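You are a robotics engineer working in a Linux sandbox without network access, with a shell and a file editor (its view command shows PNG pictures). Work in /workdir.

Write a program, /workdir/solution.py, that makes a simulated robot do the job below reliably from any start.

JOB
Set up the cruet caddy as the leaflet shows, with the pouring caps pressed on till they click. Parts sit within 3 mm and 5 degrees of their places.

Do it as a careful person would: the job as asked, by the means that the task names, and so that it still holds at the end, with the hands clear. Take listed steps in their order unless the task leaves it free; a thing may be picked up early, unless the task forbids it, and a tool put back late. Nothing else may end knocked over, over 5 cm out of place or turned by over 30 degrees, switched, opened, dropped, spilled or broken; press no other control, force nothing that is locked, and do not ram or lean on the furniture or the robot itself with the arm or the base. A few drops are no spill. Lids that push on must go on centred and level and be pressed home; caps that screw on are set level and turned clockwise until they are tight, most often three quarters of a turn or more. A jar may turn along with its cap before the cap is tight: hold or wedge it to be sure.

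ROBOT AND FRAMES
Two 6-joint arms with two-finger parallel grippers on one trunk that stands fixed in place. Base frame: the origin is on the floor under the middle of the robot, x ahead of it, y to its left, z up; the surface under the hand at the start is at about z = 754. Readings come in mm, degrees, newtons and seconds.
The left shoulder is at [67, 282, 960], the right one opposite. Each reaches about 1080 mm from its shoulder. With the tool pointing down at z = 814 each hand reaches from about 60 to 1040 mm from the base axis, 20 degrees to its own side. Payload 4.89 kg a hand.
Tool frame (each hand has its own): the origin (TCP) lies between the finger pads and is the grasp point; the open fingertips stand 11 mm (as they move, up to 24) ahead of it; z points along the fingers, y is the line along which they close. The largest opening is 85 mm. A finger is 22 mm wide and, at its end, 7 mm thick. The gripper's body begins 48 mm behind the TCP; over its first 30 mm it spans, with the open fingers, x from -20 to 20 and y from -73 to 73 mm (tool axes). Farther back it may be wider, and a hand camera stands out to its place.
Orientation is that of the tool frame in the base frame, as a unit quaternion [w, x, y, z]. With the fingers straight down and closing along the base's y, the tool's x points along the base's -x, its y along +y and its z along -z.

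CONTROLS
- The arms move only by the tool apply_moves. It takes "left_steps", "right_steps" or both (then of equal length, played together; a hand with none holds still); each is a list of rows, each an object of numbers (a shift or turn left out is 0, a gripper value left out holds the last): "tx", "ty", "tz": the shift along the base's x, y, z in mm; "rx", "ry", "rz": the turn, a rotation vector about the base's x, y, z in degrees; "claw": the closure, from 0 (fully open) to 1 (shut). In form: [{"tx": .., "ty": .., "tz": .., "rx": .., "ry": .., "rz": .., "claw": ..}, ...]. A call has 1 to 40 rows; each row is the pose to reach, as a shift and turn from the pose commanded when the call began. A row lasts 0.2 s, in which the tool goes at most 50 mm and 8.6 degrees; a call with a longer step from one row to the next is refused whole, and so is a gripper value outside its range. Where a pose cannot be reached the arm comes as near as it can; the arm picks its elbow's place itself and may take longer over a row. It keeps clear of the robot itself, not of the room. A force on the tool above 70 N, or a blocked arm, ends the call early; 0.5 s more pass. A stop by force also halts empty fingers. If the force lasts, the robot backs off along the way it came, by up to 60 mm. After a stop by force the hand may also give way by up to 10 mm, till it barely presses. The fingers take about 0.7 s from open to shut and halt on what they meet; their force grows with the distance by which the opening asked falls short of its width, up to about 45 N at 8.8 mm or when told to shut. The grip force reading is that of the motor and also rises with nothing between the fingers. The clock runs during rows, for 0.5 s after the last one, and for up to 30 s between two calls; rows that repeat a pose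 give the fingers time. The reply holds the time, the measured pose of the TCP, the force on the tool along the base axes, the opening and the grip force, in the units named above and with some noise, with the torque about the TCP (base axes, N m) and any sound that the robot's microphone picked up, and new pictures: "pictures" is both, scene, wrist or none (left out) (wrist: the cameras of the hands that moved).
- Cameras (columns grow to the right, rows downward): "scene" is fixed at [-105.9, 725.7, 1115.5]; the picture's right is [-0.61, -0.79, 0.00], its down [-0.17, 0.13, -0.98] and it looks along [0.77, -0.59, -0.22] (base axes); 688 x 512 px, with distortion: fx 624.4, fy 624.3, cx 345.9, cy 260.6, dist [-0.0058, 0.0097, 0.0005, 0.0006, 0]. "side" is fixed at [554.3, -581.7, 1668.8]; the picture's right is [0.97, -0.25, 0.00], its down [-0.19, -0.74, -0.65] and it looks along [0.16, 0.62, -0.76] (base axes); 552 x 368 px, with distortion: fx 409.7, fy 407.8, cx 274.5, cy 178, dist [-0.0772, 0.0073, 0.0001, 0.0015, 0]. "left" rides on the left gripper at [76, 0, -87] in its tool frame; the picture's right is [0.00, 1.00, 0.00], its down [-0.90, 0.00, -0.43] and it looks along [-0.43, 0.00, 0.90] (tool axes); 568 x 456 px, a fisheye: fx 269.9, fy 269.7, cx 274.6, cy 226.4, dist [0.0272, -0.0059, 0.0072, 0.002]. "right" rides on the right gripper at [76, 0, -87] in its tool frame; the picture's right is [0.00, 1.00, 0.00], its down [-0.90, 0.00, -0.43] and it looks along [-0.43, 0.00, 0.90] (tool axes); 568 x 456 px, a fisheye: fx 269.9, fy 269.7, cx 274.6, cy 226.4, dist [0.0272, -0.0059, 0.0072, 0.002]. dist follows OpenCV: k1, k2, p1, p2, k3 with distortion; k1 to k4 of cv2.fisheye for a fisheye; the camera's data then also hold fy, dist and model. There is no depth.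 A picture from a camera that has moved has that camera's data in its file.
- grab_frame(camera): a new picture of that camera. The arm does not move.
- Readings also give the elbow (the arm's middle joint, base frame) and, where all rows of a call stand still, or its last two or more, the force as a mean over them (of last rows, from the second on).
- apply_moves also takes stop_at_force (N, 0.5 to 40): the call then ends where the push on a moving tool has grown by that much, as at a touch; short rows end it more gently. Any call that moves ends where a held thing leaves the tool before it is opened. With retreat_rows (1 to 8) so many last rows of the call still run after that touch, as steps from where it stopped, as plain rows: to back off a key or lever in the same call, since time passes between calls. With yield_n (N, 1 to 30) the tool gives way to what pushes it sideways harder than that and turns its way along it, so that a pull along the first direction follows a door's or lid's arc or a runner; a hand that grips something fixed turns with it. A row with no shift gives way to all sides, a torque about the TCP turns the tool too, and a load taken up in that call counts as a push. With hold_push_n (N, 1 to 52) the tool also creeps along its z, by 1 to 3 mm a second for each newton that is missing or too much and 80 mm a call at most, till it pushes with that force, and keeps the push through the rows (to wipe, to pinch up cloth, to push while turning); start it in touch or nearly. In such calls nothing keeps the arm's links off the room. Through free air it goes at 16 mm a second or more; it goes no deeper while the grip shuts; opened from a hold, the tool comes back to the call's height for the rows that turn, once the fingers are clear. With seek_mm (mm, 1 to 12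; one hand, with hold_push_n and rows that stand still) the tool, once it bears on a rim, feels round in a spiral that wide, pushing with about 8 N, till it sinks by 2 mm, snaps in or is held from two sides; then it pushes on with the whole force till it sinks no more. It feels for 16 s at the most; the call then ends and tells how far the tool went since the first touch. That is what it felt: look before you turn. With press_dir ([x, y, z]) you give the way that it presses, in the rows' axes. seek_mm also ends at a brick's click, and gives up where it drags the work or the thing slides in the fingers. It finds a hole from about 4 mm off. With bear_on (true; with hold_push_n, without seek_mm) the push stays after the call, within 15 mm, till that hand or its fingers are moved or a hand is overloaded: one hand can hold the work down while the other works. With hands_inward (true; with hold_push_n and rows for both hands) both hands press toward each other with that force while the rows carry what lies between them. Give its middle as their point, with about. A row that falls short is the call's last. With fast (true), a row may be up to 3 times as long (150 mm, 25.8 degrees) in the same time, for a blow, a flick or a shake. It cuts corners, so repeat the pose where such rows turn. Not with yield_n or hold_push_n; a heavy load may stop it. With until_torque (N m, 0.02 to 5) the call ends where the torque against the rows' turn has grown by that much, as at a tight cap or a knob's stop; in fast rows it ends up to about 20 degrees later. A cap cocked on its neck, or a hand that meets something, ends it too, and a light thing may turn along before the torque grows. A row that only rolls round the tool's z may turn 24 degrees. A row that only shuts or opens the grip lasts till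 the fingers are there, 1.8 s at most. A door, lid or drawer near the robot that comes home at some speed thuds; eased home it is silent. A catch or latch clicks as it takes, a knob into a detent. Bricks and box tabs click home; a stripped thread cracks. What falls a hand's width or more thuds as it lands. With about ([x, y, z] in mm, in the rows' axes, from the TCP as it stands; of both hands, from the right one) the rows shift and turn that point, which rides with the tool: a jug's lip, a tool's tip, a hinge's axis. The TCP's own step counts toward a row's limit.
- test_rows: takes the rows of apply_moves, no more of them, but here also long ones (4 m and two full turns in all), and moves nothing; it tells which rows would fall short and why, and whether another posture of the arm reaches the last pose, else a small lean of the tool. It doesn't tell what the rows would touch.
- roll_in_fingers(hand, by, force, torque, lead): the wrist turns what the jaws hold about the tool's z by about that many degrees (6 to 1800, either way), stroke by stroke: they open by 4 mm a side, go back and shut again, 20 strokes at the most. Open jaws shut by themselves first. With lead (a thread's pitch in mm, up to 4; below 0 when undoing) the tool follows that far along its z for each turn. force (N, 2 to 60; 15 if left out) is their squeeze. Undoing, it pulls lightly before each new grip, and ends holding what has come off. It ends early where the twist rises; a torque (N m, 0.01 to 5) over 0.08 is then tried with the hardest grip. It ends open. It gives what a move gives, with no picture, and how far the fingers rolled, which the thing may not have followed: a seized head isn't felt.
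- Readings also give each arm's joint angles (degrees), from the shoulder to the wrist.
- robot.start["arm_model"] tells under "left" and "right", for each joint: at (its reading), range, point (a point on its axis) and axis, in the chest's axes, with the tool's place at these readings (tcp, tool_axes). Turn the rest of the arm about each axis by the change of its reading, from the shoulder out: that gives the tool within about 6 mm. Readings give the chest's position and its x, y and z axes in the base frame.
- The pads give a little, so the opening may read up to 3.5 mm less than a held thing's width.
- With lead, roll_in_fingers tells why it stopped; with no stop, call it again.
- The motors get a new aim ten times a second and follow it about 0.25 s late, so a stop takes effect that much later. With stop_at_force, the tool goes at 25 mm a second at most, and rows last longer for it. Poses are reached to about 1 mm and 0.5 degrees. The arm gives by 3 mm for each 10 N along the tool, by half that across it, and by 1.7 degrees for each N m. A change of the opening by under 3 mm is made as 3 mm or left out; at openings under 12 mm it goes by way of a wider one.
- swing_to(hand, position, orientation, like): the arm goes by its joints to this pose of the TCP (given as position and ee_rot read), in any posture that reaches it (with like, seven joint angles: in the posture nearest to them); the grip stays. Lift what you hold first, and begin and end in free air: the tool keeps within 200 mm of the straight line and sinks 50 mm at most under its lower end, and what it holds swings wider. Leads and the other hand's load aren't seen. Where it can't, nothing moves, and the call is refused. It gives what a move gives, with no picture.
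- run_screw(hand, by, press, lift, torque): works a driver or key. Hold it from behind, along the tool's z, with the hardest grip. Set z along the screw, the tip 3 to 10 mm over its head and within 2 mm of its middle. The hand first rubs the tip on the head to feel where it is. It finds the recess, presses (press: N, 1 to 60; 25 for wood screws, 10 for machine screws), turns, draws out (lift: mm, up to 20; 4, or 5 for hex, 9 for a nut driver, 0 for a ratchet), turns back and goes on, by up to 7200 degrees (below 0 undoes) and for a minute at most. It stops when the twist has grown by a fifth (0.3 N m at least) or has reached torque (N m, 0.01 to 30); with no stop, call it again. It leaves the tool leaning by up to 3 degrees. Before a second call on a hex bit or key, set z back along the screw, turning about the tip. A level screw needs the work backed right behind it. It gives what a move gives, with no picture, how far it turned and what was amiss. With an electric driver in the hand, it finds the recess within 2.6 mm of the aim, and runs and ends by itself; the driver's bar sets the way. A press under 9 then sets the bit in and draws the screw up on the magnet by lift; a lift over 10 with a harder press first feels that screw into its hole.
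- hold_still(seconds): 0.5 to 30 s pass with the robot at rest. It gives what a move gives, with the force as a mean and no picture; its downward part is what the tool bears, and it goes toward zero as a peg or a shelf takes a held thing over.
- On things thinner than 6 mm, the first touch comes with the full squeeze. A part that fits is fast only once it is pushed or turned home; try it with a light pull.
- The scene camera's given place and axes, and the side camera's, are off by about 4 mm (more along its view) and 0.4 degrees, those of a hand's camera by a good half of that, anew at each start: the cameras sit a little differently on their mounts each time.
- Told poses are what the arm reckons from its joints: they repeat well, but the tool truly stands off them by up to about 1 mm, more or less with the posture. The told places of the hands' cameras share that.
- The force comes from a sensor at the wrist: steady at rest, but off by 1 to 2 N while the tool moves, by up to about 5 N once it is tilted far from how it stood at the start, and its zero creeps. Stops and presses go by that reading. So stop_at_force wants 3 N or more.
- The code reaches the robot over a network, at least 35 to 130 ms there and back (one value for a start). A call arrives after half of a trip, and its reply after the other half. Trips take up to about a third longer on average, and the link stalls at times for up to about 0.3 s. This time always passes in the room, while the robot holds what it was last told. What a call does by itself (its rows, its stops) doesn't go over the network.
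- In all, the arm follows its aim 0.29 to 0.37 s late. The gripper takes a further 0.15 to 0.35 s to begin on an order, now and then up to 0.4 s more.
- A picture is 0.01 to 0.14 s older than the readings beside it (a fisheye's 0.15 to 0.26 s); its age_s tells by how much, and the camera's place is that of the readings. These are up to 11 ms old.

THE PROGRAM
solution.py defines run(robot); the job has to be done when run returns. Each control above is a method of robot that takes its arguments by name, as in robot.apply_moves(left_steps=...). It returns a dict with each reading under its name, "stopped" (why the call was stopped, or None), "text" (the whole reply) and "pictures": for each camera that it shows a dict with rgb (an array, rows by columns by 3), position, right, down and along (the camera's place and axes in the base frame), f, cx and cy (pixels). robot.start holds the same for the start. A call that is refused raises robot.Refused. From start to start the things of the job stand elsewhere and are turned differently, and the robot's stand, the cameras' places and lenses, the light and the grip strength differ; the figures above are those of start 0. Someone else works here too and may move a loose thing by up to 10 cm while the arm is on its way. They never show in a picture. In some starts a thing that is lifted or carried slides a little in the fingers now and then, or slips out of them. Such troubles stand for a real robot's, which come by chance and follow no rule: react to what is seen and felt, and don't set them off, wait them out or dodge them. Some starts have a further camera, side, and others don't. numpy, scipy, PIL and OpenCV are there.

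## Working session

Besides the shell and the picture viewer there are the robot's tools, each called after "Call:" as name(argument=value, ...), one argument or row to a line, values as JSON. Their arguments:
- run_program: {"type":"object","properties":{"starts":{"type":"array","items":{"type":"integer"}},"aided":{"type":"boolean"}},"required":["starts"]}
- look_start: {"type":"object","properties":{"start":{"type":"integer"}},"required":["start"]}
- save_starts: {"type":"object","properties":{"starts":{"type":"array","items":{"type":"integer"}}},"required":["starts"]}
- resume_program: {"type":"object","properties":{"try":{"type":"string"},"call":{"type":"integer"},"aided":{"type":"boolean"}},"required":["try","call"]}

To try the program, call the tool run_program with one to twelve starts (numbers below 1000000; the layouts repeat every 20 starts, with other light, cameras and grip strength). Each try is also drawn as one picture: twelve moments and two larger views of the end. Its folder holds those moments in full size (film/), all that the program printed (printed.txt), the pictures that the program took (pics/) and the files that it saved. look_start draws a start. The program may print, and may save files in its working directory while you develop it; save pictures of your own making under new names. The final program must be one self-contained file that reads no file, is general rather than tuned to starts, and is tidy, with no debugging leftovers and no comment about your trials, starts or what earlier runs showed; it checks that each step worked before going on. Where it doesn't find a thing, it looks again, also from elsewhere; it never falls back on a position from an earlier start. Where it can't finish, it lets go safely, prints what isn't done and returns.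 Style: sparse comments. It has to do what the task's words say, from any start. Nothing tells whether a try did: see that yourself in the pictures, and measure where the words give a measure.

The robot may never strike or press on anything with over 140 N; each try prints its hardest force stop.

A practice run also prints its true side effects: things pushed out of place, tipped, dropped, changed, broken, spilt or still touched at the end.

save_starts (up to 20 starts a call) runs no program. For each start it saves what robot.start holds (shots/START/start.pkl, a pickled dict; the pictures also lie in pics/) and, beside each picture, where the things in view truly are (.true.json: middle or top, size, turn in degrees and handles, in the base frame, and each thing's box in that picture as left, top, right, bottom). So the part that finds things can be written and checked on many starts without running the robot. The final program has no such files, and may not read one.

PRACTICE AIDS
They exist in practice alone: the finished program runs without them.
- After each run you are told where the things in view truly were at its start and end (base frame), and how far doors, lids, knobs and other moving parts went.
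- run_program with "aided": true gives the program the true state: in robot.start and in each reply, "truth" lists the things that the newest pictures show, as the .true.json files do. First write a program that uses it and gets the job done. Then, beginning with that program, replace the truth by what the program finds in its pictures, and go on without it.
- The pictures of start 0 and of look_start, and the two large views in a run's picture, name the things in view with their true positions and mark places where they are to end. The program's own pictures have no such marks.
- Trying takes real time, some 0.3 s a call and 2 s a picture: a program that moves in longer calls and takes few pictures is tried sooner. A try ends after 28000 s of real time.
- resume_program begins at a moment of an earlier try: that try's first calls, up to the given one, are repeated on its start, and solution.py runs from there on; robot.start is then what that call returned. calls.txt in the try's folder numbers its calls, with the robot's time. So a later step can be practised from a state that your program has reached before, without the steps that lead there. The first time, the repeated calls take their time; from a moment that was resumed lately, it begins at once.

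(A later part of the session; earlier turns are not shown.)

View /workdir/v/m_scene0.jpg

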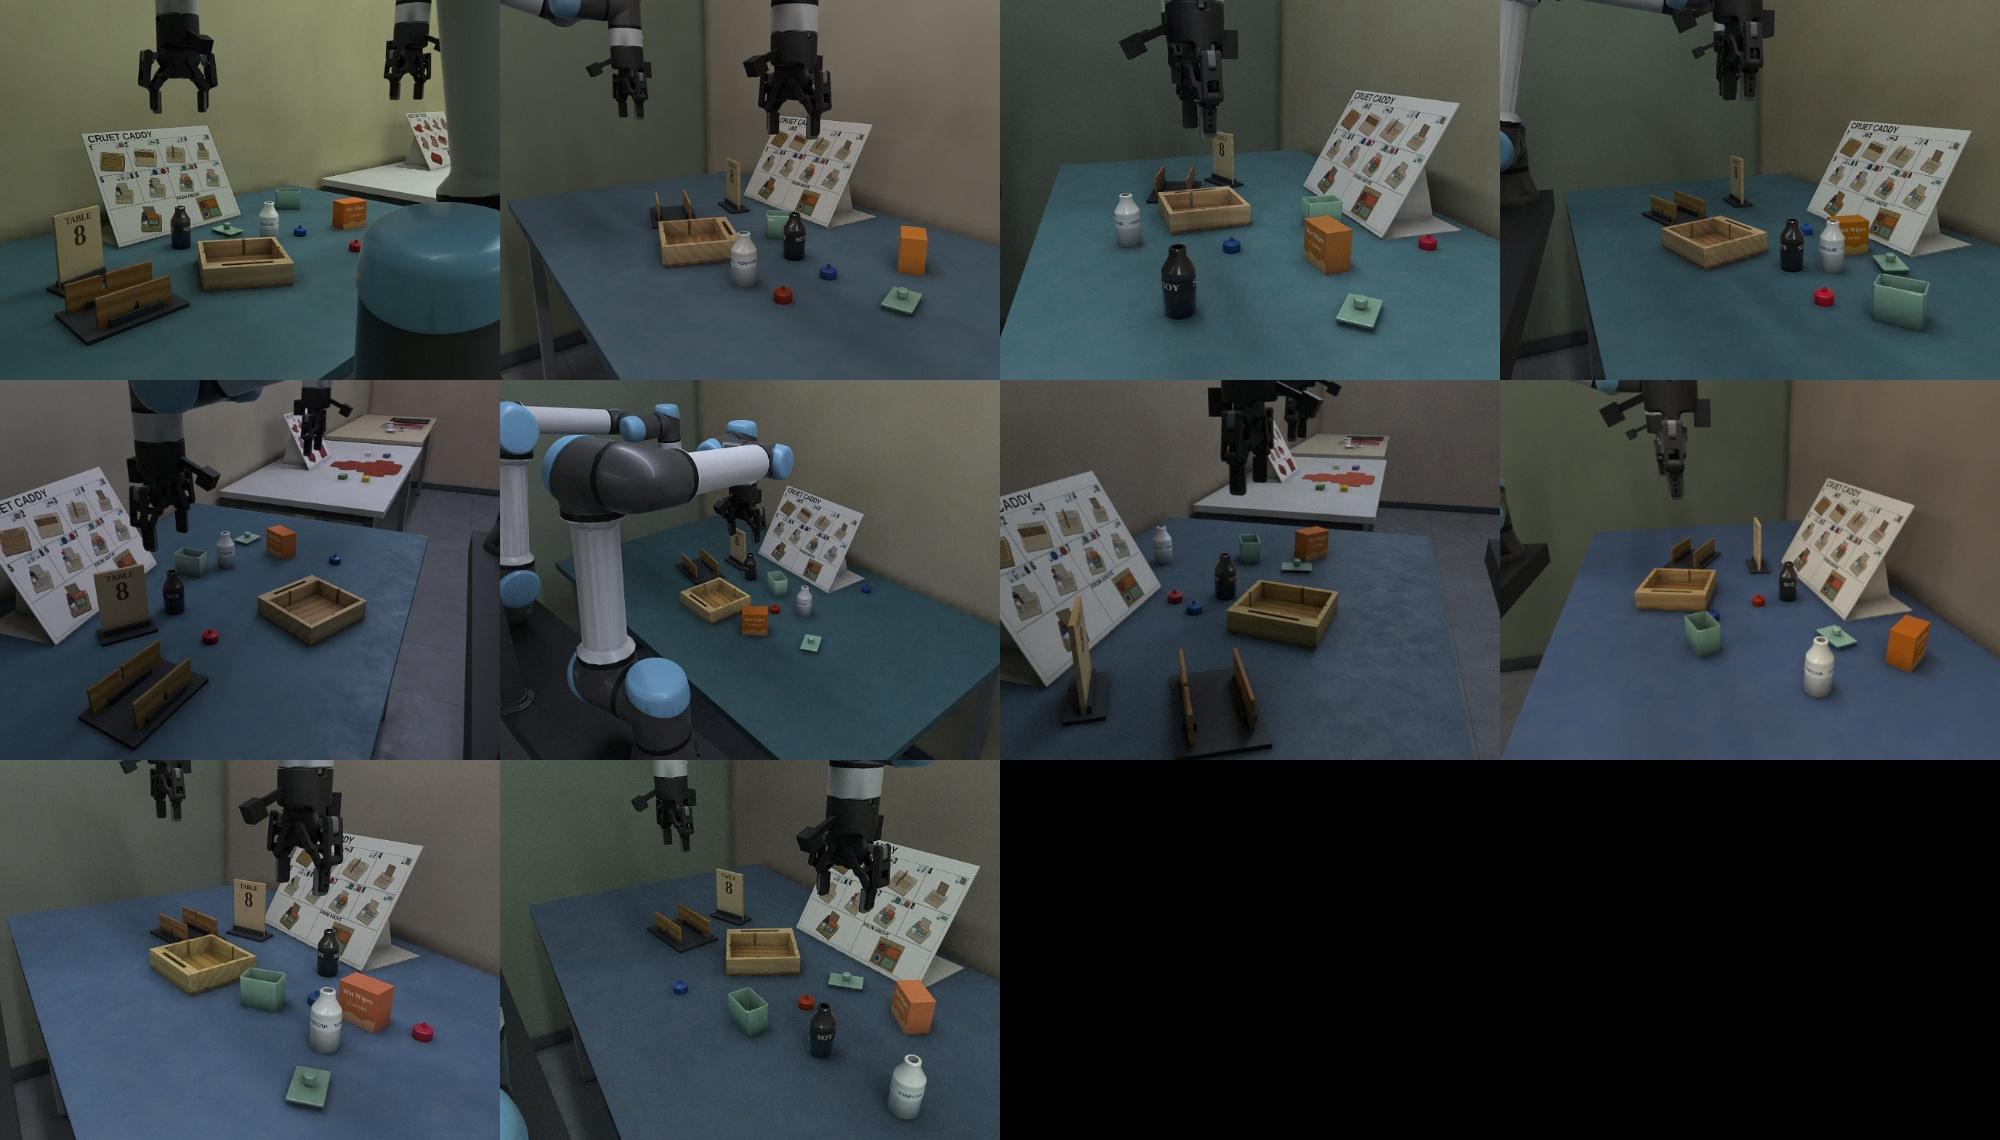

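View /workdir/v/m_scene1.jpg

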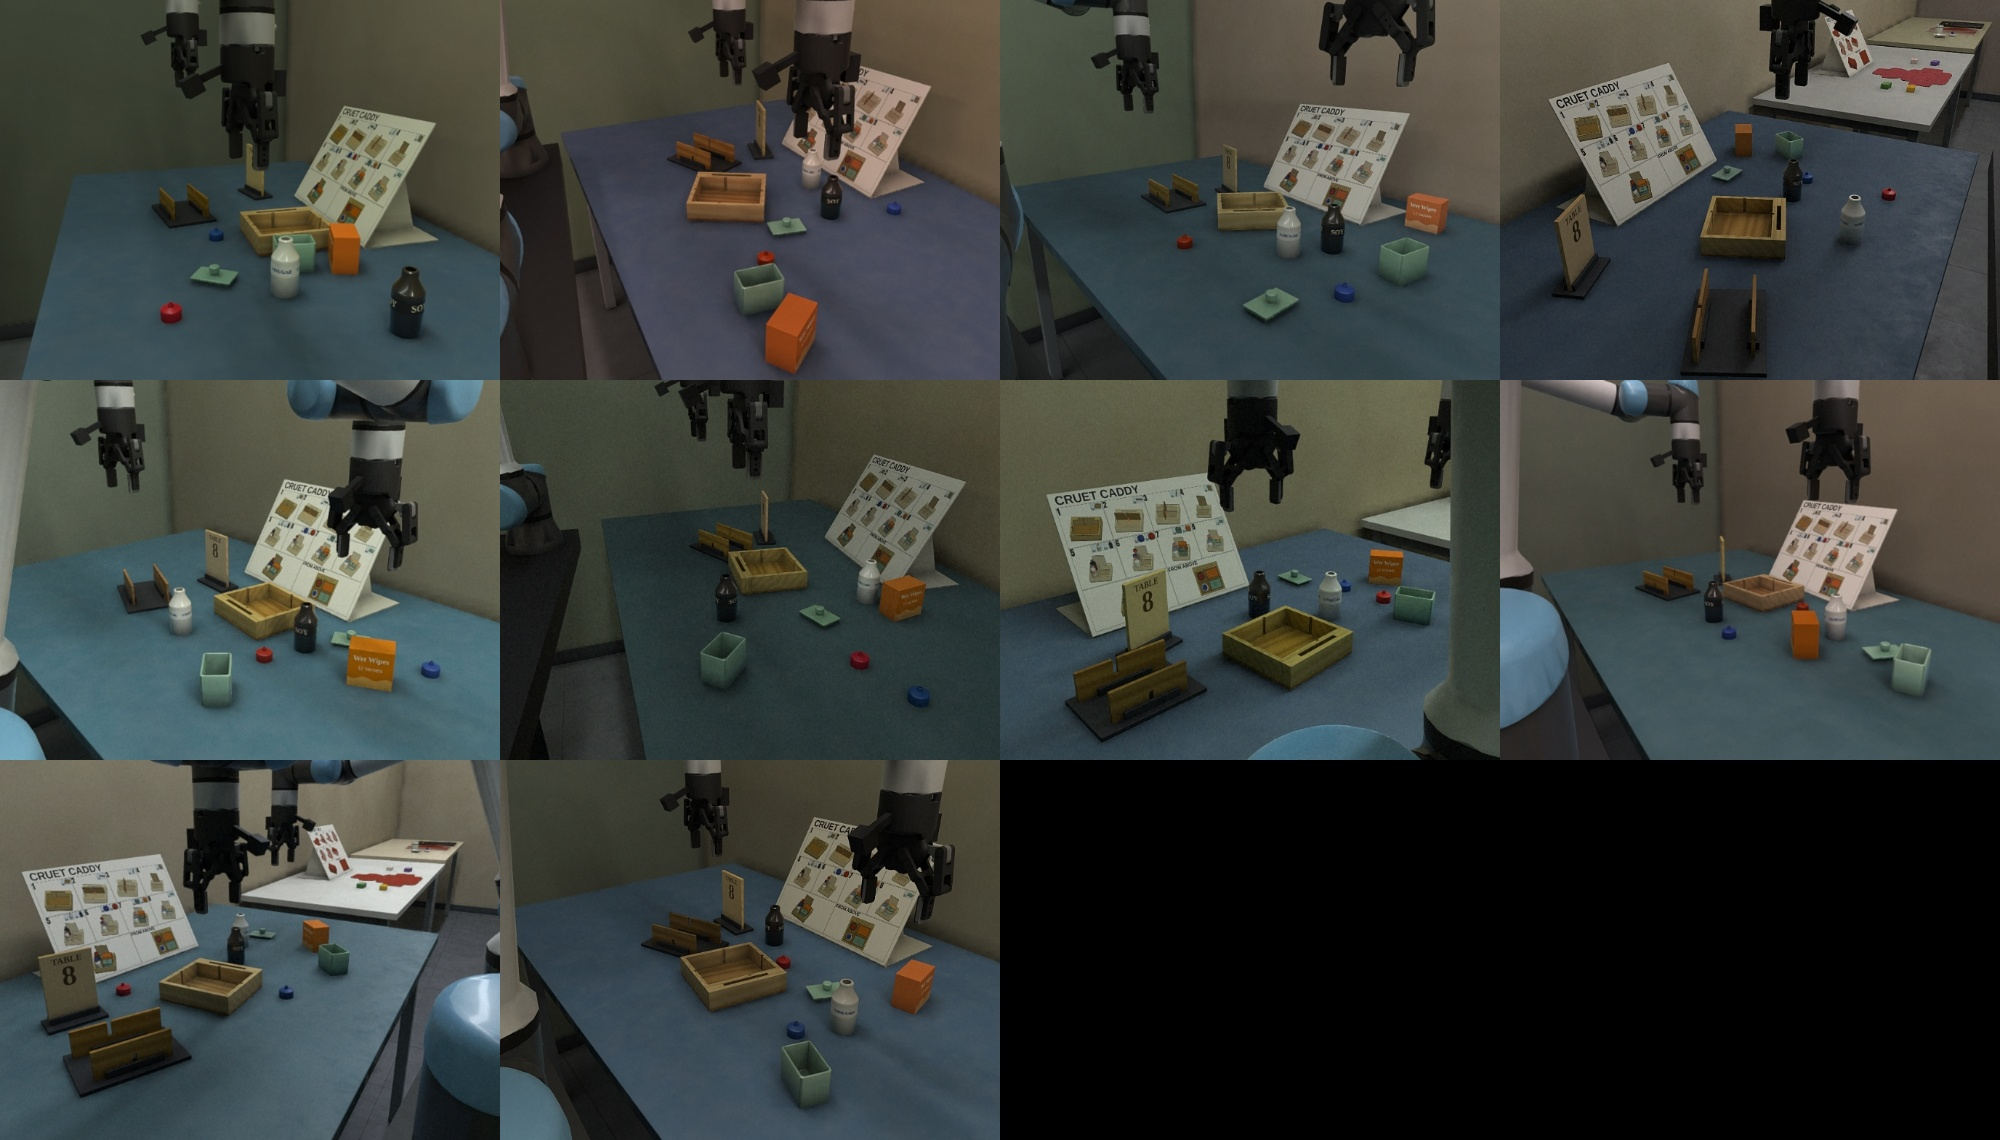

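```bash
cd /workdir; cat > truth.py <<'E'
import pickle,json,glob
def truth(i):
    T={}
    for f in glob.glob(f'shots/{i}/pics/*.true.json'):
        for t in json.load(open(f))['things']:
            T[(t['name'],tuple(t['centre']))]=t
    return [T[k] for k in sorted(T)]
def start(i): return pickle.load(open(f'shots/{i}/start.pkl','rb'))
E
python3 -c "
from truth import *
sh={'chilli pot':'pot','chilli pot lid':'lid','cruet caddy':'CAD','divider rest':'dr','number sign':'sg','pouring cap':'cap','soy cruet':'soy','vinegar cruet':'vin','wipes carton':'wip','long divider':'L','short divider':'S'}
for i in range(20):
    T=truth(i)
    print(i,len(T),int(T[0]['foot_top_z'][0]),' '.join('%s(%d,%d,%d)'%(sh[t['name']],t['centre'][0],t['centre'][1],t['yaw']) +('TILT' if t['tilt'] else '') for t in T if t['name'] in sh and t['name']!='divider rest'))
print(set((t['name'],tuple(t['size'])) for i in range(20) for t in truth(i)))
for i in range(20):
    p=start(i)['pictures']; print(i,[(c,p[c]['f'],p[c]['cx'],p[c]['model']) for c in ('left','right')],p['scene']['position'],p['side']['position'] if 'side' in p else None)
"
```

```text
0 13 754 pot(971,-257,49) lid(867,57,9) CAD(622,186,62) L(647,460,-84) sg(767,474,-71) cap(565,-111,-179) cap(736,-88,-58) S(563,451,-84) soy(846,209,-68) vin(747,11,-30) wip(708,-252,-101)
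1 13 744 pot(831,-2,-41) lid(748,-392,-163) CAD(618,56,-115) L(737,297,-115) sg(894,279,-106) cap(600,-248,-121) cap(737,-236,-59) S(661,332,-115) soy(756,-121,-124) vin(590,-149,-18) wip(909,-315,32)
2 13 740 pot(847,-2,-10) lid(709,-348,43) CAD(619,149,-3) L(648,359,-111) sg(763,420,-75) cap(618,-56,157) cap(976,-189,122) S(570,389,-111) soy(473,-238,-166) vin(440,55,166) wip(755,-178,89)
3 13 743 pot(718,-399,-49) lid(840,-220,-109) CAD(529,5,-71) L(539,306,-71) sg(720,402,-89) cap(636,-307,-78) cap(783,39,-87) S(460,279,-71) soy(648,-153,-81) vin(720,-187,-174) wip(809,-106,171)
4 13 750 pot(860,-17,-179) lid(818,-294,79) CAD(492,70,-117) L(711,446,-97) sg(834,295,-127) cap(517,-243,95) cap(655,249,114) S(627,456,-97) soy(790,175,91) vin(792,-92,95) wip(682,-239,148)
5 13 742 pot(844,-17,63) lid(667,-318,-153) CAD(618,66,85) L(787,296,-105) sg(899,246,-99) cap(733,-108,-113) cap(1069,-248,102) S(706,318,-105) soy(846,123,28) vin(791,-187,-82) wip(603,-142,-47)
6 13 745 pot(777,-316,-64) lid(635,-281,-166) CAD(585,10,-3) L(639,340,-58) sg(799,358,-57) cap(777,32,166) cap(842,-5,-74) S(567,296,-58) soy(744,-64,-101) vin(987,-213,158) wip(624,-398,-127)
7 13 740 pot(640,-65,-70) lid(927,-85,106) CAD(589,194,166) L(674,448,-116) sg(836,380,-92) cap(668,50,127) cap(792,114,-128) S(599,485,-116) soy(875,135,-126) vin(834,-241,-51) wip(1040,-178,-140)
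8 13 757 pot(606,-131,126) lid(524,-384,-137) CAD(568,67,96) L(670,303,-81) sg(784,223,-67) cap(696,-183,161) cap(777,-371,-103) S(587,289,-81) soy(806,-84,143) vin(616,-306,-80) wip(728,-279,-78)
9 13 743 pot(544,-140,-95) lid(816,-152,128) CAD(729,64,-33) L(669,313,-87) sg(806,326,-73) cap(489,51,43) cap(682,-163,151) S(586,308,-87) soy(607,-287,89) vin(619,-465,-40) wip(818,-329,58)
10 13 750 pot(746,-58,-20) lid(585,-46,138) CAD(806,84,-9) L(681,356,-89) sg(897,453,-87) cap(477,-141,-132) cap(660,150,-95) S(597,356,-89) soy(791,-321,-115) vin(682,-141,73) wip(840,-90,-118)
11 14 743 pot(463,-246,-3) lid(615,-51,172) CAD(537,110,-26) L(593,399,-62) sg(742,387,-102) cap(523,-144,-108) cap(893,-75,172) S(518,360,-62) soy(741,-31,101) vin(775,124,59) wip(466,-366,39)
12 13 743 pot(740,-452,-13) lid(488,-351,-1) CAD(763,-34,140) L(742,231,-100) sg(872,170,-110) cap(533,-55,-28) cap(599,-416,36) S(660,245,-100) soy(744,-295,-30) vin(663,-241,-170) wip(1019,-383,-90)
13 12 757 pot(718,-355,-35) lid(819,-143,-96) CAD(648,106,110) L(592,397,-67) sg(864,371,-73) cap(396,-200,-170) cap(613,-204,169) S(515,364,-67) soy(616,-98,117) vin(437,31,-112) wip(854,-322,116)
14 13 758 pot(489,-172,47) lid(815,-229,117) CAD(772,-6,81) L(677,286,-111) sg(832,237,-95) cap(636,-145,-84) cap(826,-403,-171) S(599,317,-111) soy(728,-173,-73) vin(587,71,139) wip(720,-336,-61)
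15 12 752 pot(472,-237,48) lid(716,-102,-69) CAD(666,139,88) L(637,386,-61) sg(752,435,-98) cap(721,-274,-31) cap(766,-389,-46) S(564,345,-61) soy(519,-42,156) vin(863,-48,50) wip(904,-124,-169)
16 13 749 pot(517,-298,-151) lid(840,-236,4) CAD(558,23,99) L(635,316,-83) sg(727,226,-72) cap(617,-320,45) cap(722,-297,-92) S(551,306,-83) soy(728,-37,-46) vin(631,-156,-1) wip(702,-424,41)
17 13 756 pot(673,-368,26) lid(730,-268,157) CAD(742,184,-84) L(580,438,-79) sg(746,433,-116) cap(514,-1,41) cap(772,39,160) S(497,422,-79) soy(537,113,61) vin(716,-138,-33) wip(610,-154,-125)
18 13 743 pot(489,-227,142) lid(801,-363,15) CAD(659,65,-171) L(651,343,-112) sg(811,326,-107) cap(510,-20,50) cap(834,182,-49) S(573,374,-112) soy(732,-125,-5) vin(803,-245,47) wip(610,-363,142)
19 14 742 pot(480,-296,-107) lid(707,-115,158) CAD(570,42,171) L(616,287,-67) sg(749,303,-92) cap(564,-180,19) cap(714,38,105) S(539,254,-67) soy(775,150,-98) vin(646,-219,75) wip(828,-237,-165)
{('wipes carton', (80.0, 50.0, 75.0)), ('short divider', (137.0, 6.0, 52.0)), ('chilli pot lid', (78.0, 52.0, 29.0)), ('leaflet', (420.0, 193.0, 265.0)), ('soy cruet', (49.0, 49.0, 100.0)), ('long divider', (165.0, 6.0, 52.0)), ('cruet caddy', (178.0, 169.0, 46.0)), ('chilli pot', (78.0, 52.0, 60.0)), ('divider rest', (190.0, 125.0, 22.0)), ('pouring cap', (35.0, 35.0, 26.0)), ('sign rest', (120.0, 60.0, 22.0)), ('vinegar cruet', (49.0, 49.0, 100.0)), ('number sign', (100.0, 8.0, 140.0))}
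0 [('left', 269.9, 274.6, 'fisheye'), ('right', 269.9, 274.6, 'fisheye')] [-105.9  725.7 1115.5] [ 554.3 -581.7 1668.8]
1 [('left', 269.9, 274.6, 'fisheye'), ('right', 269.9, 274.6, 'fisheye')] [ 111.6 -743.1 1106.5] [ 956.7  533.  1642. ]
2 [('left', 269.9, 274.6, 'fisheye'), ('right', 269.9, 274.6, 'fisheye')] [ 341.6 -844.1 1093.8] [ 973.1 -508.3 1643.5]
3 [('left', 269.9, 274.6, 'fisheye'), ('right', 269.9, 274.6, 'fisheye')] [ 282.1 -897.1 1081.2] [ 886.1 -637.2 1561.1]
4 [('left', 269.9, 274.6, 'fisheye'), ('right', 269.9, 274.6, 'fisheye')] [ 253.5  933.8 1279.8] [ 926.1 -661.5 1459.1]
5 [('left', 269.9, 274.6, 'fisheye'), ('right', 269.9, 274.6, 'fisheye')] [ -344.3 -1089.6  1613.8] [ 574.6 -733.6 1473.8]
6 [('left', 269.9, 274.6, 'fisheye'), ('right', 269.9, 274.6, 'fisheye')] [ 358.2  855.9 1184.1] [1003.6  557.8 1628.4]
7 [('left', 269.9, 274.6, 'fisheye'), ('right', 269.9, 274.6, 'fisheye')] [ 617.8 -812.4 1193.9] [ 827.6  750.7 1690.5]
8 [('left', 269.9, 274.6, 'fisheye'), ('right', 269.9, 274.6, 'fisheye')] [ 182.4 -796.3 1177.1] [ 368.3  731.4 1394.6]
9 [('left', 269.9, 274.6, 'fisheye'), ('right', 269.9, 274.6, 'fisheye')] [ 123.4 -737.3 1288. ] [ 985.6  660.  1378.6]
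10 [('left', 269.9, 274.6, 'fisheye'), ('right', 269.9, 274.6, 'fisheye')] [ 327.7 -776.1 1133.1] [ 407.8  872.3 1445.1]
11 [('left', 269.9, 274.6, 'fisheye'), ('right', 269.9, 274.6, 'fisheye')] [ 204.6 -829.3 1289.3] [ 140.1  779.  1454. ]
12 [('left', 269.9, 274.6, 'fisheye'), ('right', 269.9, 274.6, 'fisheye')] [  59.2 -730.2 1105.9] [ 944.6  438.3 1692.7]
13 [('left', 269.9, 274.6, 'fisheye'), ('right', 269.9, 274.6, 'fisheye')] [ 278.5  905.3 1301.7] [ 822.1  720.9 1613.9]
14 [('left', 269.9, 274.6, 'fisheye'), ('right', 269.9, 274.6, 'fisheye')] [  29.7 -739.3 1236.4] [ 497.7  812.6 1419.4]
15 [('left', 269.9, 274.6, 'fisheye'), ('right', 269.9, 274.6, 'fisheye')] [ 346.1 -859.4 1228.3] [  43.4  608.9 1464.1]
16 [('left', 269.9, 274.6, 'fisheye'), ('right', 269.9, 274.6, 'fisheye')] [ -83.   568.9 1217.5] [  877.8 -1390.3  1886.6]
17 [('left', 269.9, 274.6, 'fisheye'), ('right', 269.9, 274.6, 'fisheye')] [  79.5 -742.9 1123.5] [1000.3 -640.  1962.6]
18 [('left', 269.9, 274.6, 'fisheye'), ('right', 269.9, 274.6, 'fisheye')] [  59.   776.7 1173.6] [  64.4 -646.2 1399.1]
19 [('left', 269.9, 274.6, 'fisheye'), ('right', 269.9, 274.6, 'fisheye')] [  84.7 -691.8 1252. ] [ 982.3  462.  1599.1]
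```

```bash
cd /workdir; python3 -c "
from truth import *
for i in range(20):
    for t in truth(i):
        if t['name']=='leaflet': print(i,t)
"
cat > explore_base.py <<'E'
import numpy as np, cv2, pickle
from scipy.spatial.transform import Rotation as Rot
DOWN=np.diag([-1.,1,-1])
def rz(a): return Rot.from_euler('z',a,degrees=True).as_matrix()
def ry(a): return Rot.from_euler('y',a,degrees=True).as_matrix()
def q2R(q): return Rot.from_quat([q[1],q[2],q[3],q[0]]).as_matrix()
class B:
    def __init__(s,robot):
        s.r=robot; s.last=robot.start
        s.p={h:np.array(robot.start[h+'_position'],float) for h in('left','right')}
        s.R={h:q2R(robot.start[h+'_ee_rot']) for h in('left','right')}
    def go(s,h,p,R=None,claw=None,step=45,hold=0,**kw):
        R=s.R[h] if R is None else R
        d=np.array(p,float)-s.p[h]; rv=Rot.from_matrix(R@s.R[h].T).as_rotvec(degrees=True)
        n=max(1,int(np.ceil(np.linalg.norm(d)/step)),int(np.ceil(np.linalg.norm(rv)/8)))
        rows=[]
        for k in list(range(1,n+1))+[n]*hold:
            r=dict(zip(('tx','ty','tz','rx','ry','rz'),map(float,np.r_[d,rv]*k/n)))
            if claw is not None: r['claw']=claw
            rows.append(r)
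        s.last=s.r.apply_moves(**{h+'_steps':rows},**kw)
        s.p[h]=np.array(p,float); s.R[h]=R
        if s.last['stopped']: print('STOP',s.last['stopped'])
        return s.last
E
cat explore_base.py > solution.py; cat >> solution.py <<'E'
def run(robot):
    b=B(robot)
    T={t['name']:t for t in robot.start['truth']}
    for p,a in (([800,150,1080],-30),([900,150,1020],-35),([930,250,1000],-35),([930,60,1000],-35),([880,60,960],-25),([880,200,960],-25)):
        r=b.go('left',p,ry(a)@DOWN,hold=2,pictures='wrist'); print(r['text'])
        print([t for t in r['truth'] if t['name']=='leaflet'])
    b.go('left',[700,200,1000],DOWN)
    c=np.array(T['cruet caddy']['centre'])
    y=T['cruet caddy']['yaw']
    for a in (y-90,y):
        R=rz(a)@ry(25)@DOWN
        cam=R@np.array([76,0,-87.])
        b.go('left',c+[0,0,190]-cam,R,hold=2,pictures='wrist')
        R=rz(a)@ry(-15)@DOWN
        b.go('left',c+rz(a)@np.array([-30,0,70.]),R,hold=2,pictures='wrist')
    b.go('left',[500,300,950],DOWN)
    c=np.array(T['short divider']['centre'])
    b.go('left',c+[-40,0,50],ry(-35)@DOWN,hold=2,pictures='wrist')
    b.go('left',c+[40,0,70],ry(-20)@DOWN,hold=2,pictures='wrist')
    b.go('left',c+[60,0,70],ry(15)@DOWN,hold=2,pictures='wrist')
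    b.go('left',c+[120,0,110],ry(-45)@DOWN,hold=2,pictures='wrist')
    b.go('left',[500,300,1000],DOWN)
E
```

```text
11 {'name': 'leaflet', 'centre': [950.0, 218.0, 876.0], 'size': [420.0, 193.0, 265.0], 'yaw': -83.0, 'tilt': 0, 'foot_top_z': [743.0, 1008.0], 'box': [156, 296, 399, 401]}
19 {'name': 'leaflet', 'centre': [995.0, 102.0, 875.0], 'size': [420.0, 193.0, 265.0], 'yaw': -89.0, 'tilt': 0, 'foot_top_z': [742.0, 1008.0], 'box': [79, 312, 362, 482]}
```

Call:
run_program(
  starts=[0],
  aided=true,
)

```text
start 0: the program ran to its end; ended at 37 s after 17 calls; force stops 0; side effects: none; picture: runs/002_start0/film.png
truly, at the start (base frame, mm): cruet caddy middle [622.0, 186.0, 777.0], turned 62.0 degrees; long divider middle [647.0, 460.0, 788.0], turned -84.0 degrees; short divider middle [563.0, 451.0, 788.0], turned -84.0 degrees; number sign middle [767.0, 474.0, 832.0], turned -71.0 degrees; soy cruet middle [846.0, 209.0, 804.0], turned -68.0 degrees; vinegar cruet middle [747.0, 11.0, 804.0], turned -30.0 degrees; chilli pot middle [971.0, -257.0, 784.0], turned 49.0 degrees; chilli pot lid middle [867.0, 57.0, 768.0], turned 9.0 degrees; wipes carton middle [708.0, -252.0, 791.0], turned -101.0 degrees; pouring cap middle [565.0, -111.0, 767.0], turned -179.0 degrees; pouring cap middle [736.0, -88.0, 767.0], turned -58.0 degrees; divider rest middle [605.0, 455.0, 765.0], turned -84.0 degrees; sign rest middle [767.0, 474.0, 765.0], turned -71.0 degrees
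truly, at the end (base frame, mm): cruet caddy middle [622.0, 186.0, 777.0], turned 62.0 degrees; long divider middle [647.0, 460.0, 788.0], turned -84.0 degrees; short divider middle [563.0, 451.0, 788.0], turned -84.0 degrees; number sign middle [767.0, 474.0, 832.0], turned -71.0 degrees; soy cruet middle [846.0, 209.0, 804.0], turned -68.0 degrees; vinegar cruet middle [747.0, 11.0, 804.0], turned -30.0 degrees; chilli pot middle [971.0, -257.0, 784.0], turned 49.0 degrees; chilli pot lid middle [867.0, 57.0, 768.0], turned 9.0 degrees; wipes carton middle [708.0, -252.0, 791.0], turned -101.0 degrees; pouring cap middle [565.0, -111.0, 767.0], turned -179.0 degrees; pouring cap middle [736.0, -88.0, 767.0], turned -58.0 degrees; divider rest middle [605.0, 455.0, 765.0], turned -84.0 degrees; sign rest middle [767.0, 474.0, 765.0], turned -71.0 degrees
.31, -0.27, -0.61]
right_wrist_torque: [0.01, 0.02, -0.01]
right_grip_width: 85.1
right_gripper_force: 0.0
right_joint angles: [9.2, -0.4, 0.0, 94.8, 94.4, 90.0, 9.2]
right_elbow: [55.9, -414.0, 1385.0]
left joints allow a turn about the tool's z of: [180.0, -160.0]
chest position: [0.0, -0.0, 960.2]
chest axes: [[1.0, -0.0001, 0.0], [0.0001, 1.0, 0.0], [0.0, 0.0, 1.0]]
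[{'name': 'leaflet', 'centre': [1049.0, 145.0, 886.0], 'size': [420.0, 193.0, 265.0], 'yaw': -81.0, 'tilt': 0, 'foot_top_z': [754.0, 1019.0]}]
time: 9.6
left_position: [879.7, 60.1, 959.8]
left_ee_rot: [0.217, 0.001, 0.976, 0.0]
left_contact_force: [-0.2, 0.1, 0.1]
left_mean force: [-0.89, -0.16, -0.21]
left_wrist_torque: [-0.02, 0.0, -0.01]
left_grip_width: 85.1
left_gripper_force: 0.1
left_joint angles: [17.0, 49.0, 0.0, 55.8, 129.0, 97.0, 15.4]
left_elbow: [365.0, 319.0, 1238.9]
right_position: [519.7, -209.6, 1112.8]
right_ee_rot: [0.0, 0.0, 1.0, 0.0]
right_contact_force: [-0.4, -0.3, -0.7]
right_mean force: [-0.15, -0.11, -0.68]
right_wrist_torque: [0.03, -0.05, 0.0]
right_grip_width: 85.1
right_gripper_force: 0.1
right_joint angles: [9.2, -0.4, 0.0, 94.9, 94.4, 90.0, 9.2]
right_elbow: [55.9, -414.0, 1385.0]
left joints allow a turn about the tool's z of: [190.0, -160.0]
chest position: [0.0, -0.0, 960.2]
chest axes: [[1.0, 0.0, 0.0], [0.0, 1.0, 0.0], [0.0, 0.0, 1.0]]
[{'name': 'leaflet', 'centre': [1049.0, 145.0, 886.0], 'size': [420.0, 193.0, 265.0], 'yaw': -81.0, 'tilt': 0, 'foot_top_z': [754.0, 1019.0]}]
time: 11.5
left_position: [880.3, 200.2, 960.0]
left_ee_rot: [0.217, 0.001, 0.976, 0.0]
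left_contact_force: [-0.8, -0.7, 0.2]
left_mean force: [-0.72, -0.29, 0.14]
left_wrist_torque: [0.06, -0.09, 0.04]
left_grip_width: 85.1
left_gripper_force: 0.1
left_joint angles: [6.7, 41.6, 0.0, 69.5, 136.0, 92.8, 6.0]
left_elbow: [339.0, 380.1, 1278.0]
right_position: [519.7, -209.6, 1112.8]
right_ee_rot: [-0.001, 0.0, 1.0, 0.0]
right_contact_force: [-0.2, 0.0, -0.7]
right_mean force: [-0.14, 0.1, -0.53]
right_wrist_torque: [0.0, -0.02, -0.01]
right_grip_width: 85.1
right_gripper_force: 0.0
right_joint angles: [9.2, -0.4, 0.0, 94.9, 94.4, 90.0, 9.2]
right_elbow: [55.9, -414.0, 1385.0]
left joints allow a turn about the tool's z of: [180.0, -170.0]
chest position: [0.0, -0.0, 960.2]
chest axes: [[1.0, 0.0001, 0.0], [-0.0001, 1.0, 0.0], [0.0, 0.0, 1.0]]
[{'name': 'leaflet', 'centre': [1049.0, 145.0, 886.0], 'size': [420.0, 193.0, 265.0], 'yaw': -81.0, 'tilt': 0, 'foot_top_z': [754.0, 1019.0]}]
```

```bash
cd /workdir; ls runs/002_start0 runs/002_start0/pics; cat runs/002_start0/calls.txt | head -5; python3 -c "
import cv2,numpy as np,glob
f=sorted(glob.glob('runs/002_start0/pics/*left.png'))
print(f)
ims=[cv2.resize(cv2.imread(x)[::-1,::-1],None,fx=1.7,fy=1.7,interpolation=cv2.INTER_CUBIC) for x in f]
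cv2.imwrite('v/a.jpg',np.vstack([np.hstack(ims[3:5]),np.hstack(ims[5:7])]))
"
```

```text
runs/002_start0:
calls.txt
film
film.png
pics
printed.txt
solution.py

runs/002_start0/pics:
000_left.json
000_left.png
000_right.json
000_right.png
000_scene.json
000_scene.png
000_side.json
000_side.png
001_left.json
001_left.png
002_left.json
002_left.png
003_left.json
003_left.png
005_left.json
005_left.png
006_left.json
006_left.png
007_left.json
007_left.png
010_left.json
010_left.png
011_left.json
011_left.png
013_left.json
013_left.png
014_left.json
014_left.png
017_left.json
017_left.png
018_left.json
018_left.png
020_left.json
020_left.png
021_left.json
021_left.png
1 2.4 s apply_moves
2 4.2 s apply_moves
3 5.9 s apply_moves
4 8.1 s apply_moves
5 9.6 s apply_moves
['runs/002_start0/pics/000_left.png', 'runs/002_start0/pics/001_left.png', 'runs/002_start0/pics/002_left.png', 'runs/002_start0/pics/003_left.png', 'runs/002_start0/pics/005_left.png', 'runs/002_start0/pics/006_left.png', 'runs/002_start0/pics/007_left.png', 'runs/002_start0/pics/010_left.png', 'runs/002_start0/pics/011_left.png', 'runs/002_start0/pics/013_left.png', 'runs/002_start0/pics/014_left.png', 'runs/002_start0/pics/017_left.png', 'runs/002_start0/pics/018_left.png', 'runs/002_start0/pics/020_left.png', 'runs/002_start0/pics/021_left.png']
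```

View /workdir/v/a.jpg

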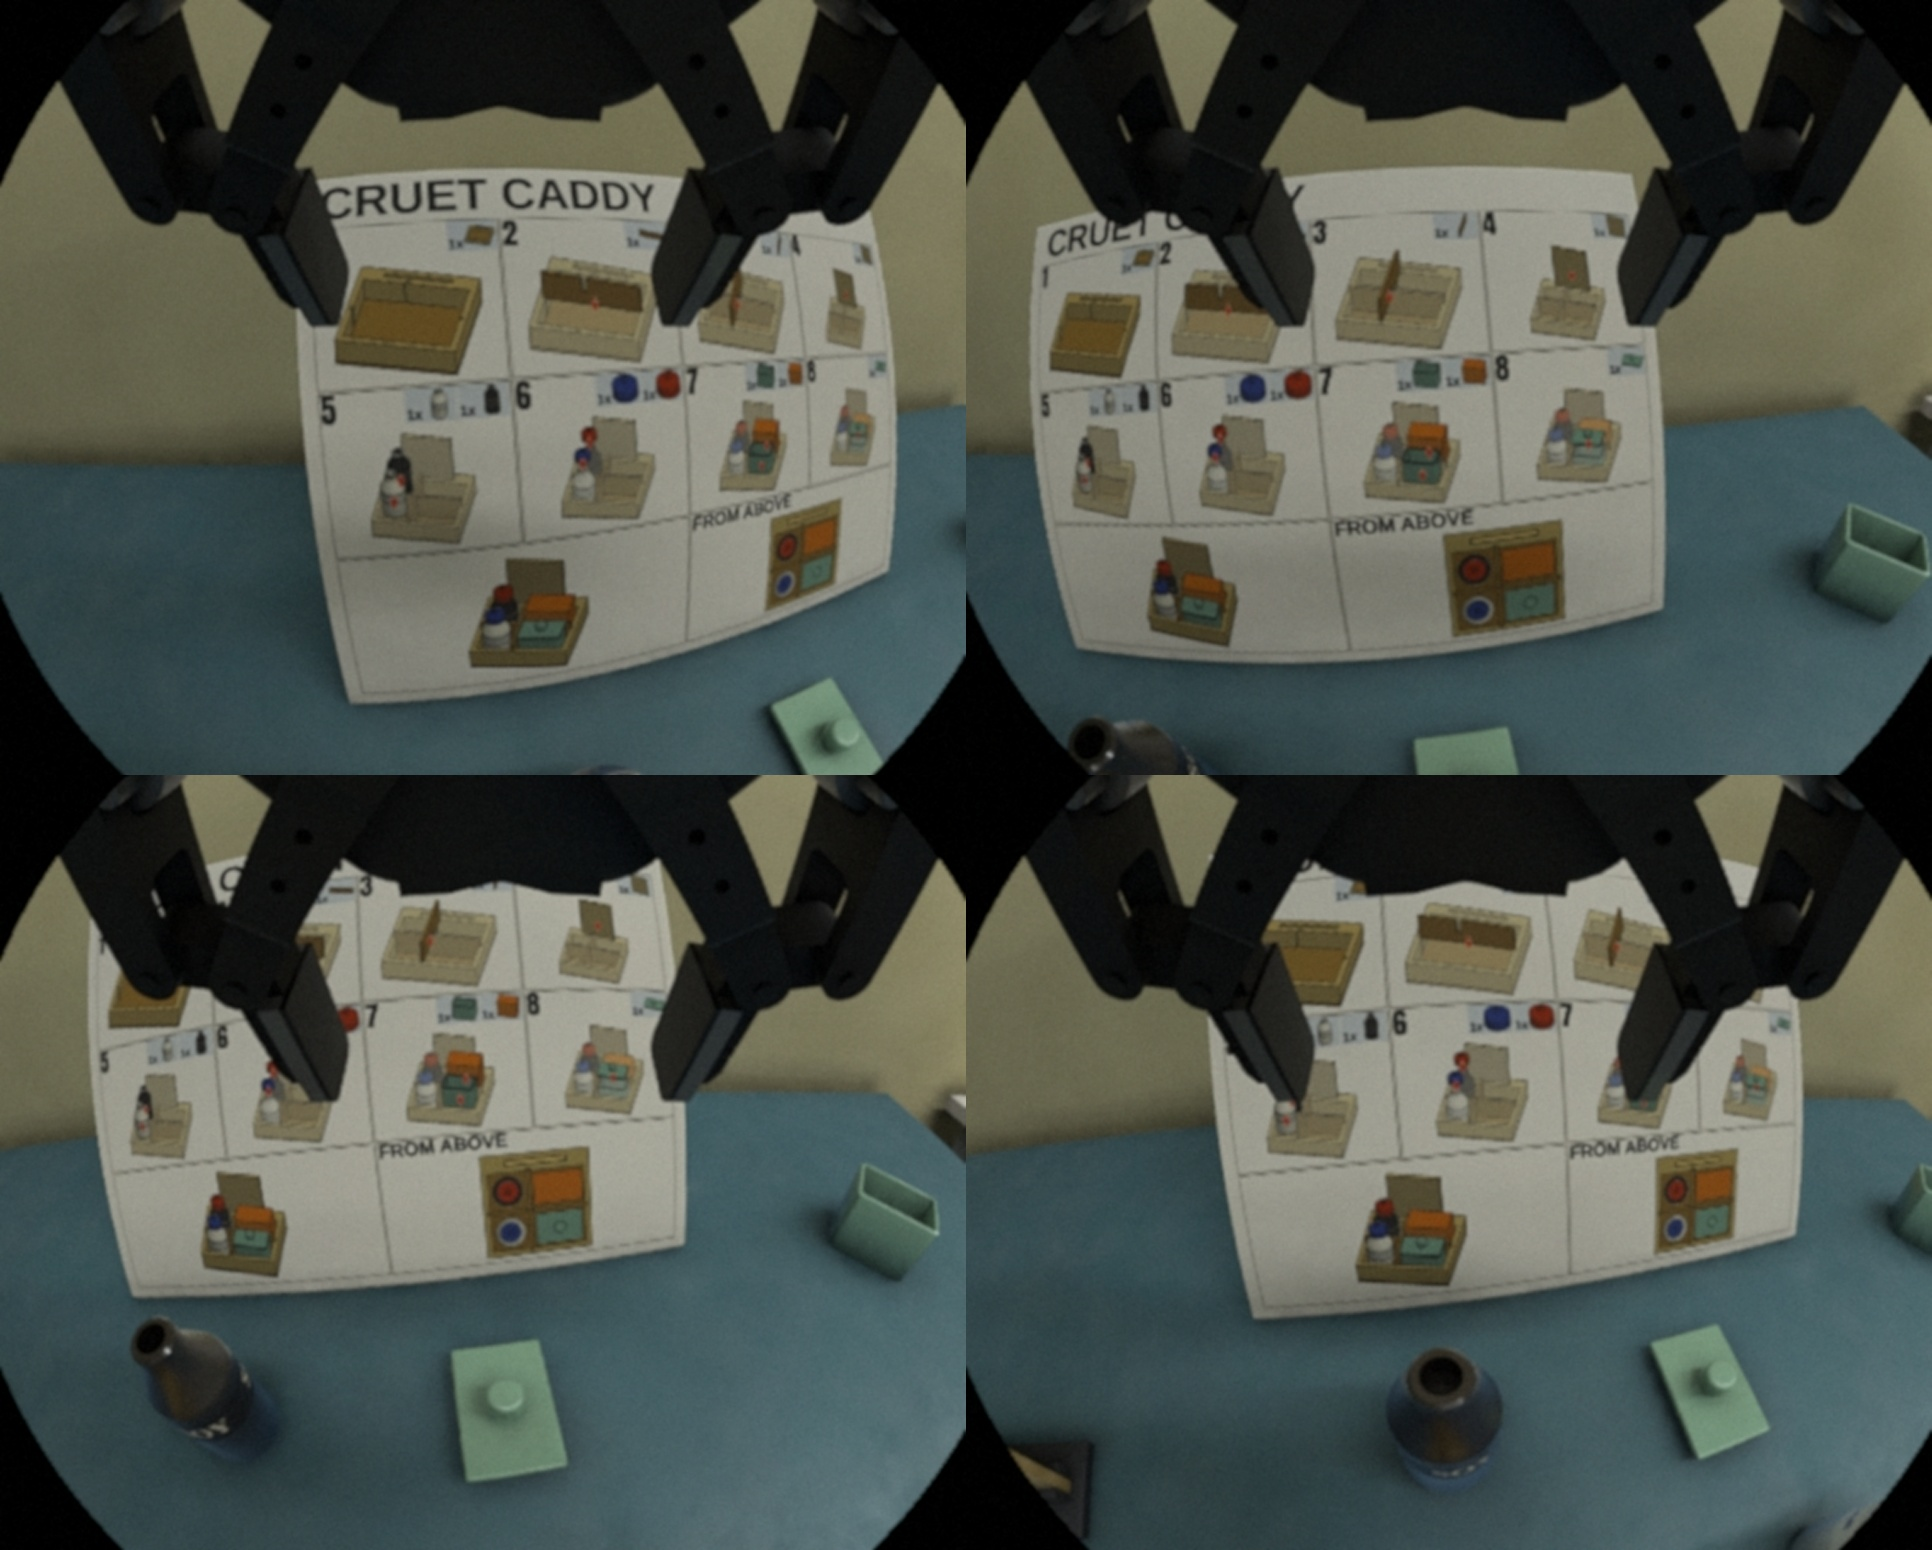

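```bash
cd /workdir; python3 -c "
import cv2,numpy as np,glob
f=sorted(glob.glob('runs/002_start0/pics/*left.png'))
g=lambda im:(255*(im/255.)**0.65).astype(np.uint8)
ims=[cv2.resize(g(cv2.imread(x))[::-1,::-1][80:],None,fx=1.6,fy=1.6,interpolation=cv2.INTER_CUBIC) for x in f]
cv2.imwrite('v/a.jpg',np.vstack([np.hstack(ims[7:9]),np.hstack(ims[9:11])]))
cv2.imwrite('v/b.jpg',np.vstack([np.hstack(ims[11:13]),np.hstack(ims[13:15])]))
P=[(208,208),(815,205),(1360,205),(1885,222),None,(820,568),(1130,595),(1835,588),(328,930),(890,955),(352,210),(850,167),(1340,198),(1688,160),(325,585),(885,567),(1210,578),(1828,585),(165,942),(858,935)]
out=[]
for i,p in enumerate(P):
    if p is None: p=(100,600)
    k=i%10
    x=(p[0]-500*(k%4))*688/500;y=(p[1]-380*(k//4))*512/380
    im=cv2.getRectSubPix(cv2.imread(f'shots/{i}/pics/000_scene.png'),(70,70),(x,y))
    out.append(cv2.resize(g(im),(200,200),interpolation=cv2.INTER_CUBIC))
cv2.imwrite('v/c.jpg',np.vstack([np.hstack(out[r*5:r*5+5]) for r in range(4)]))
"
```

```text
(no output)
```

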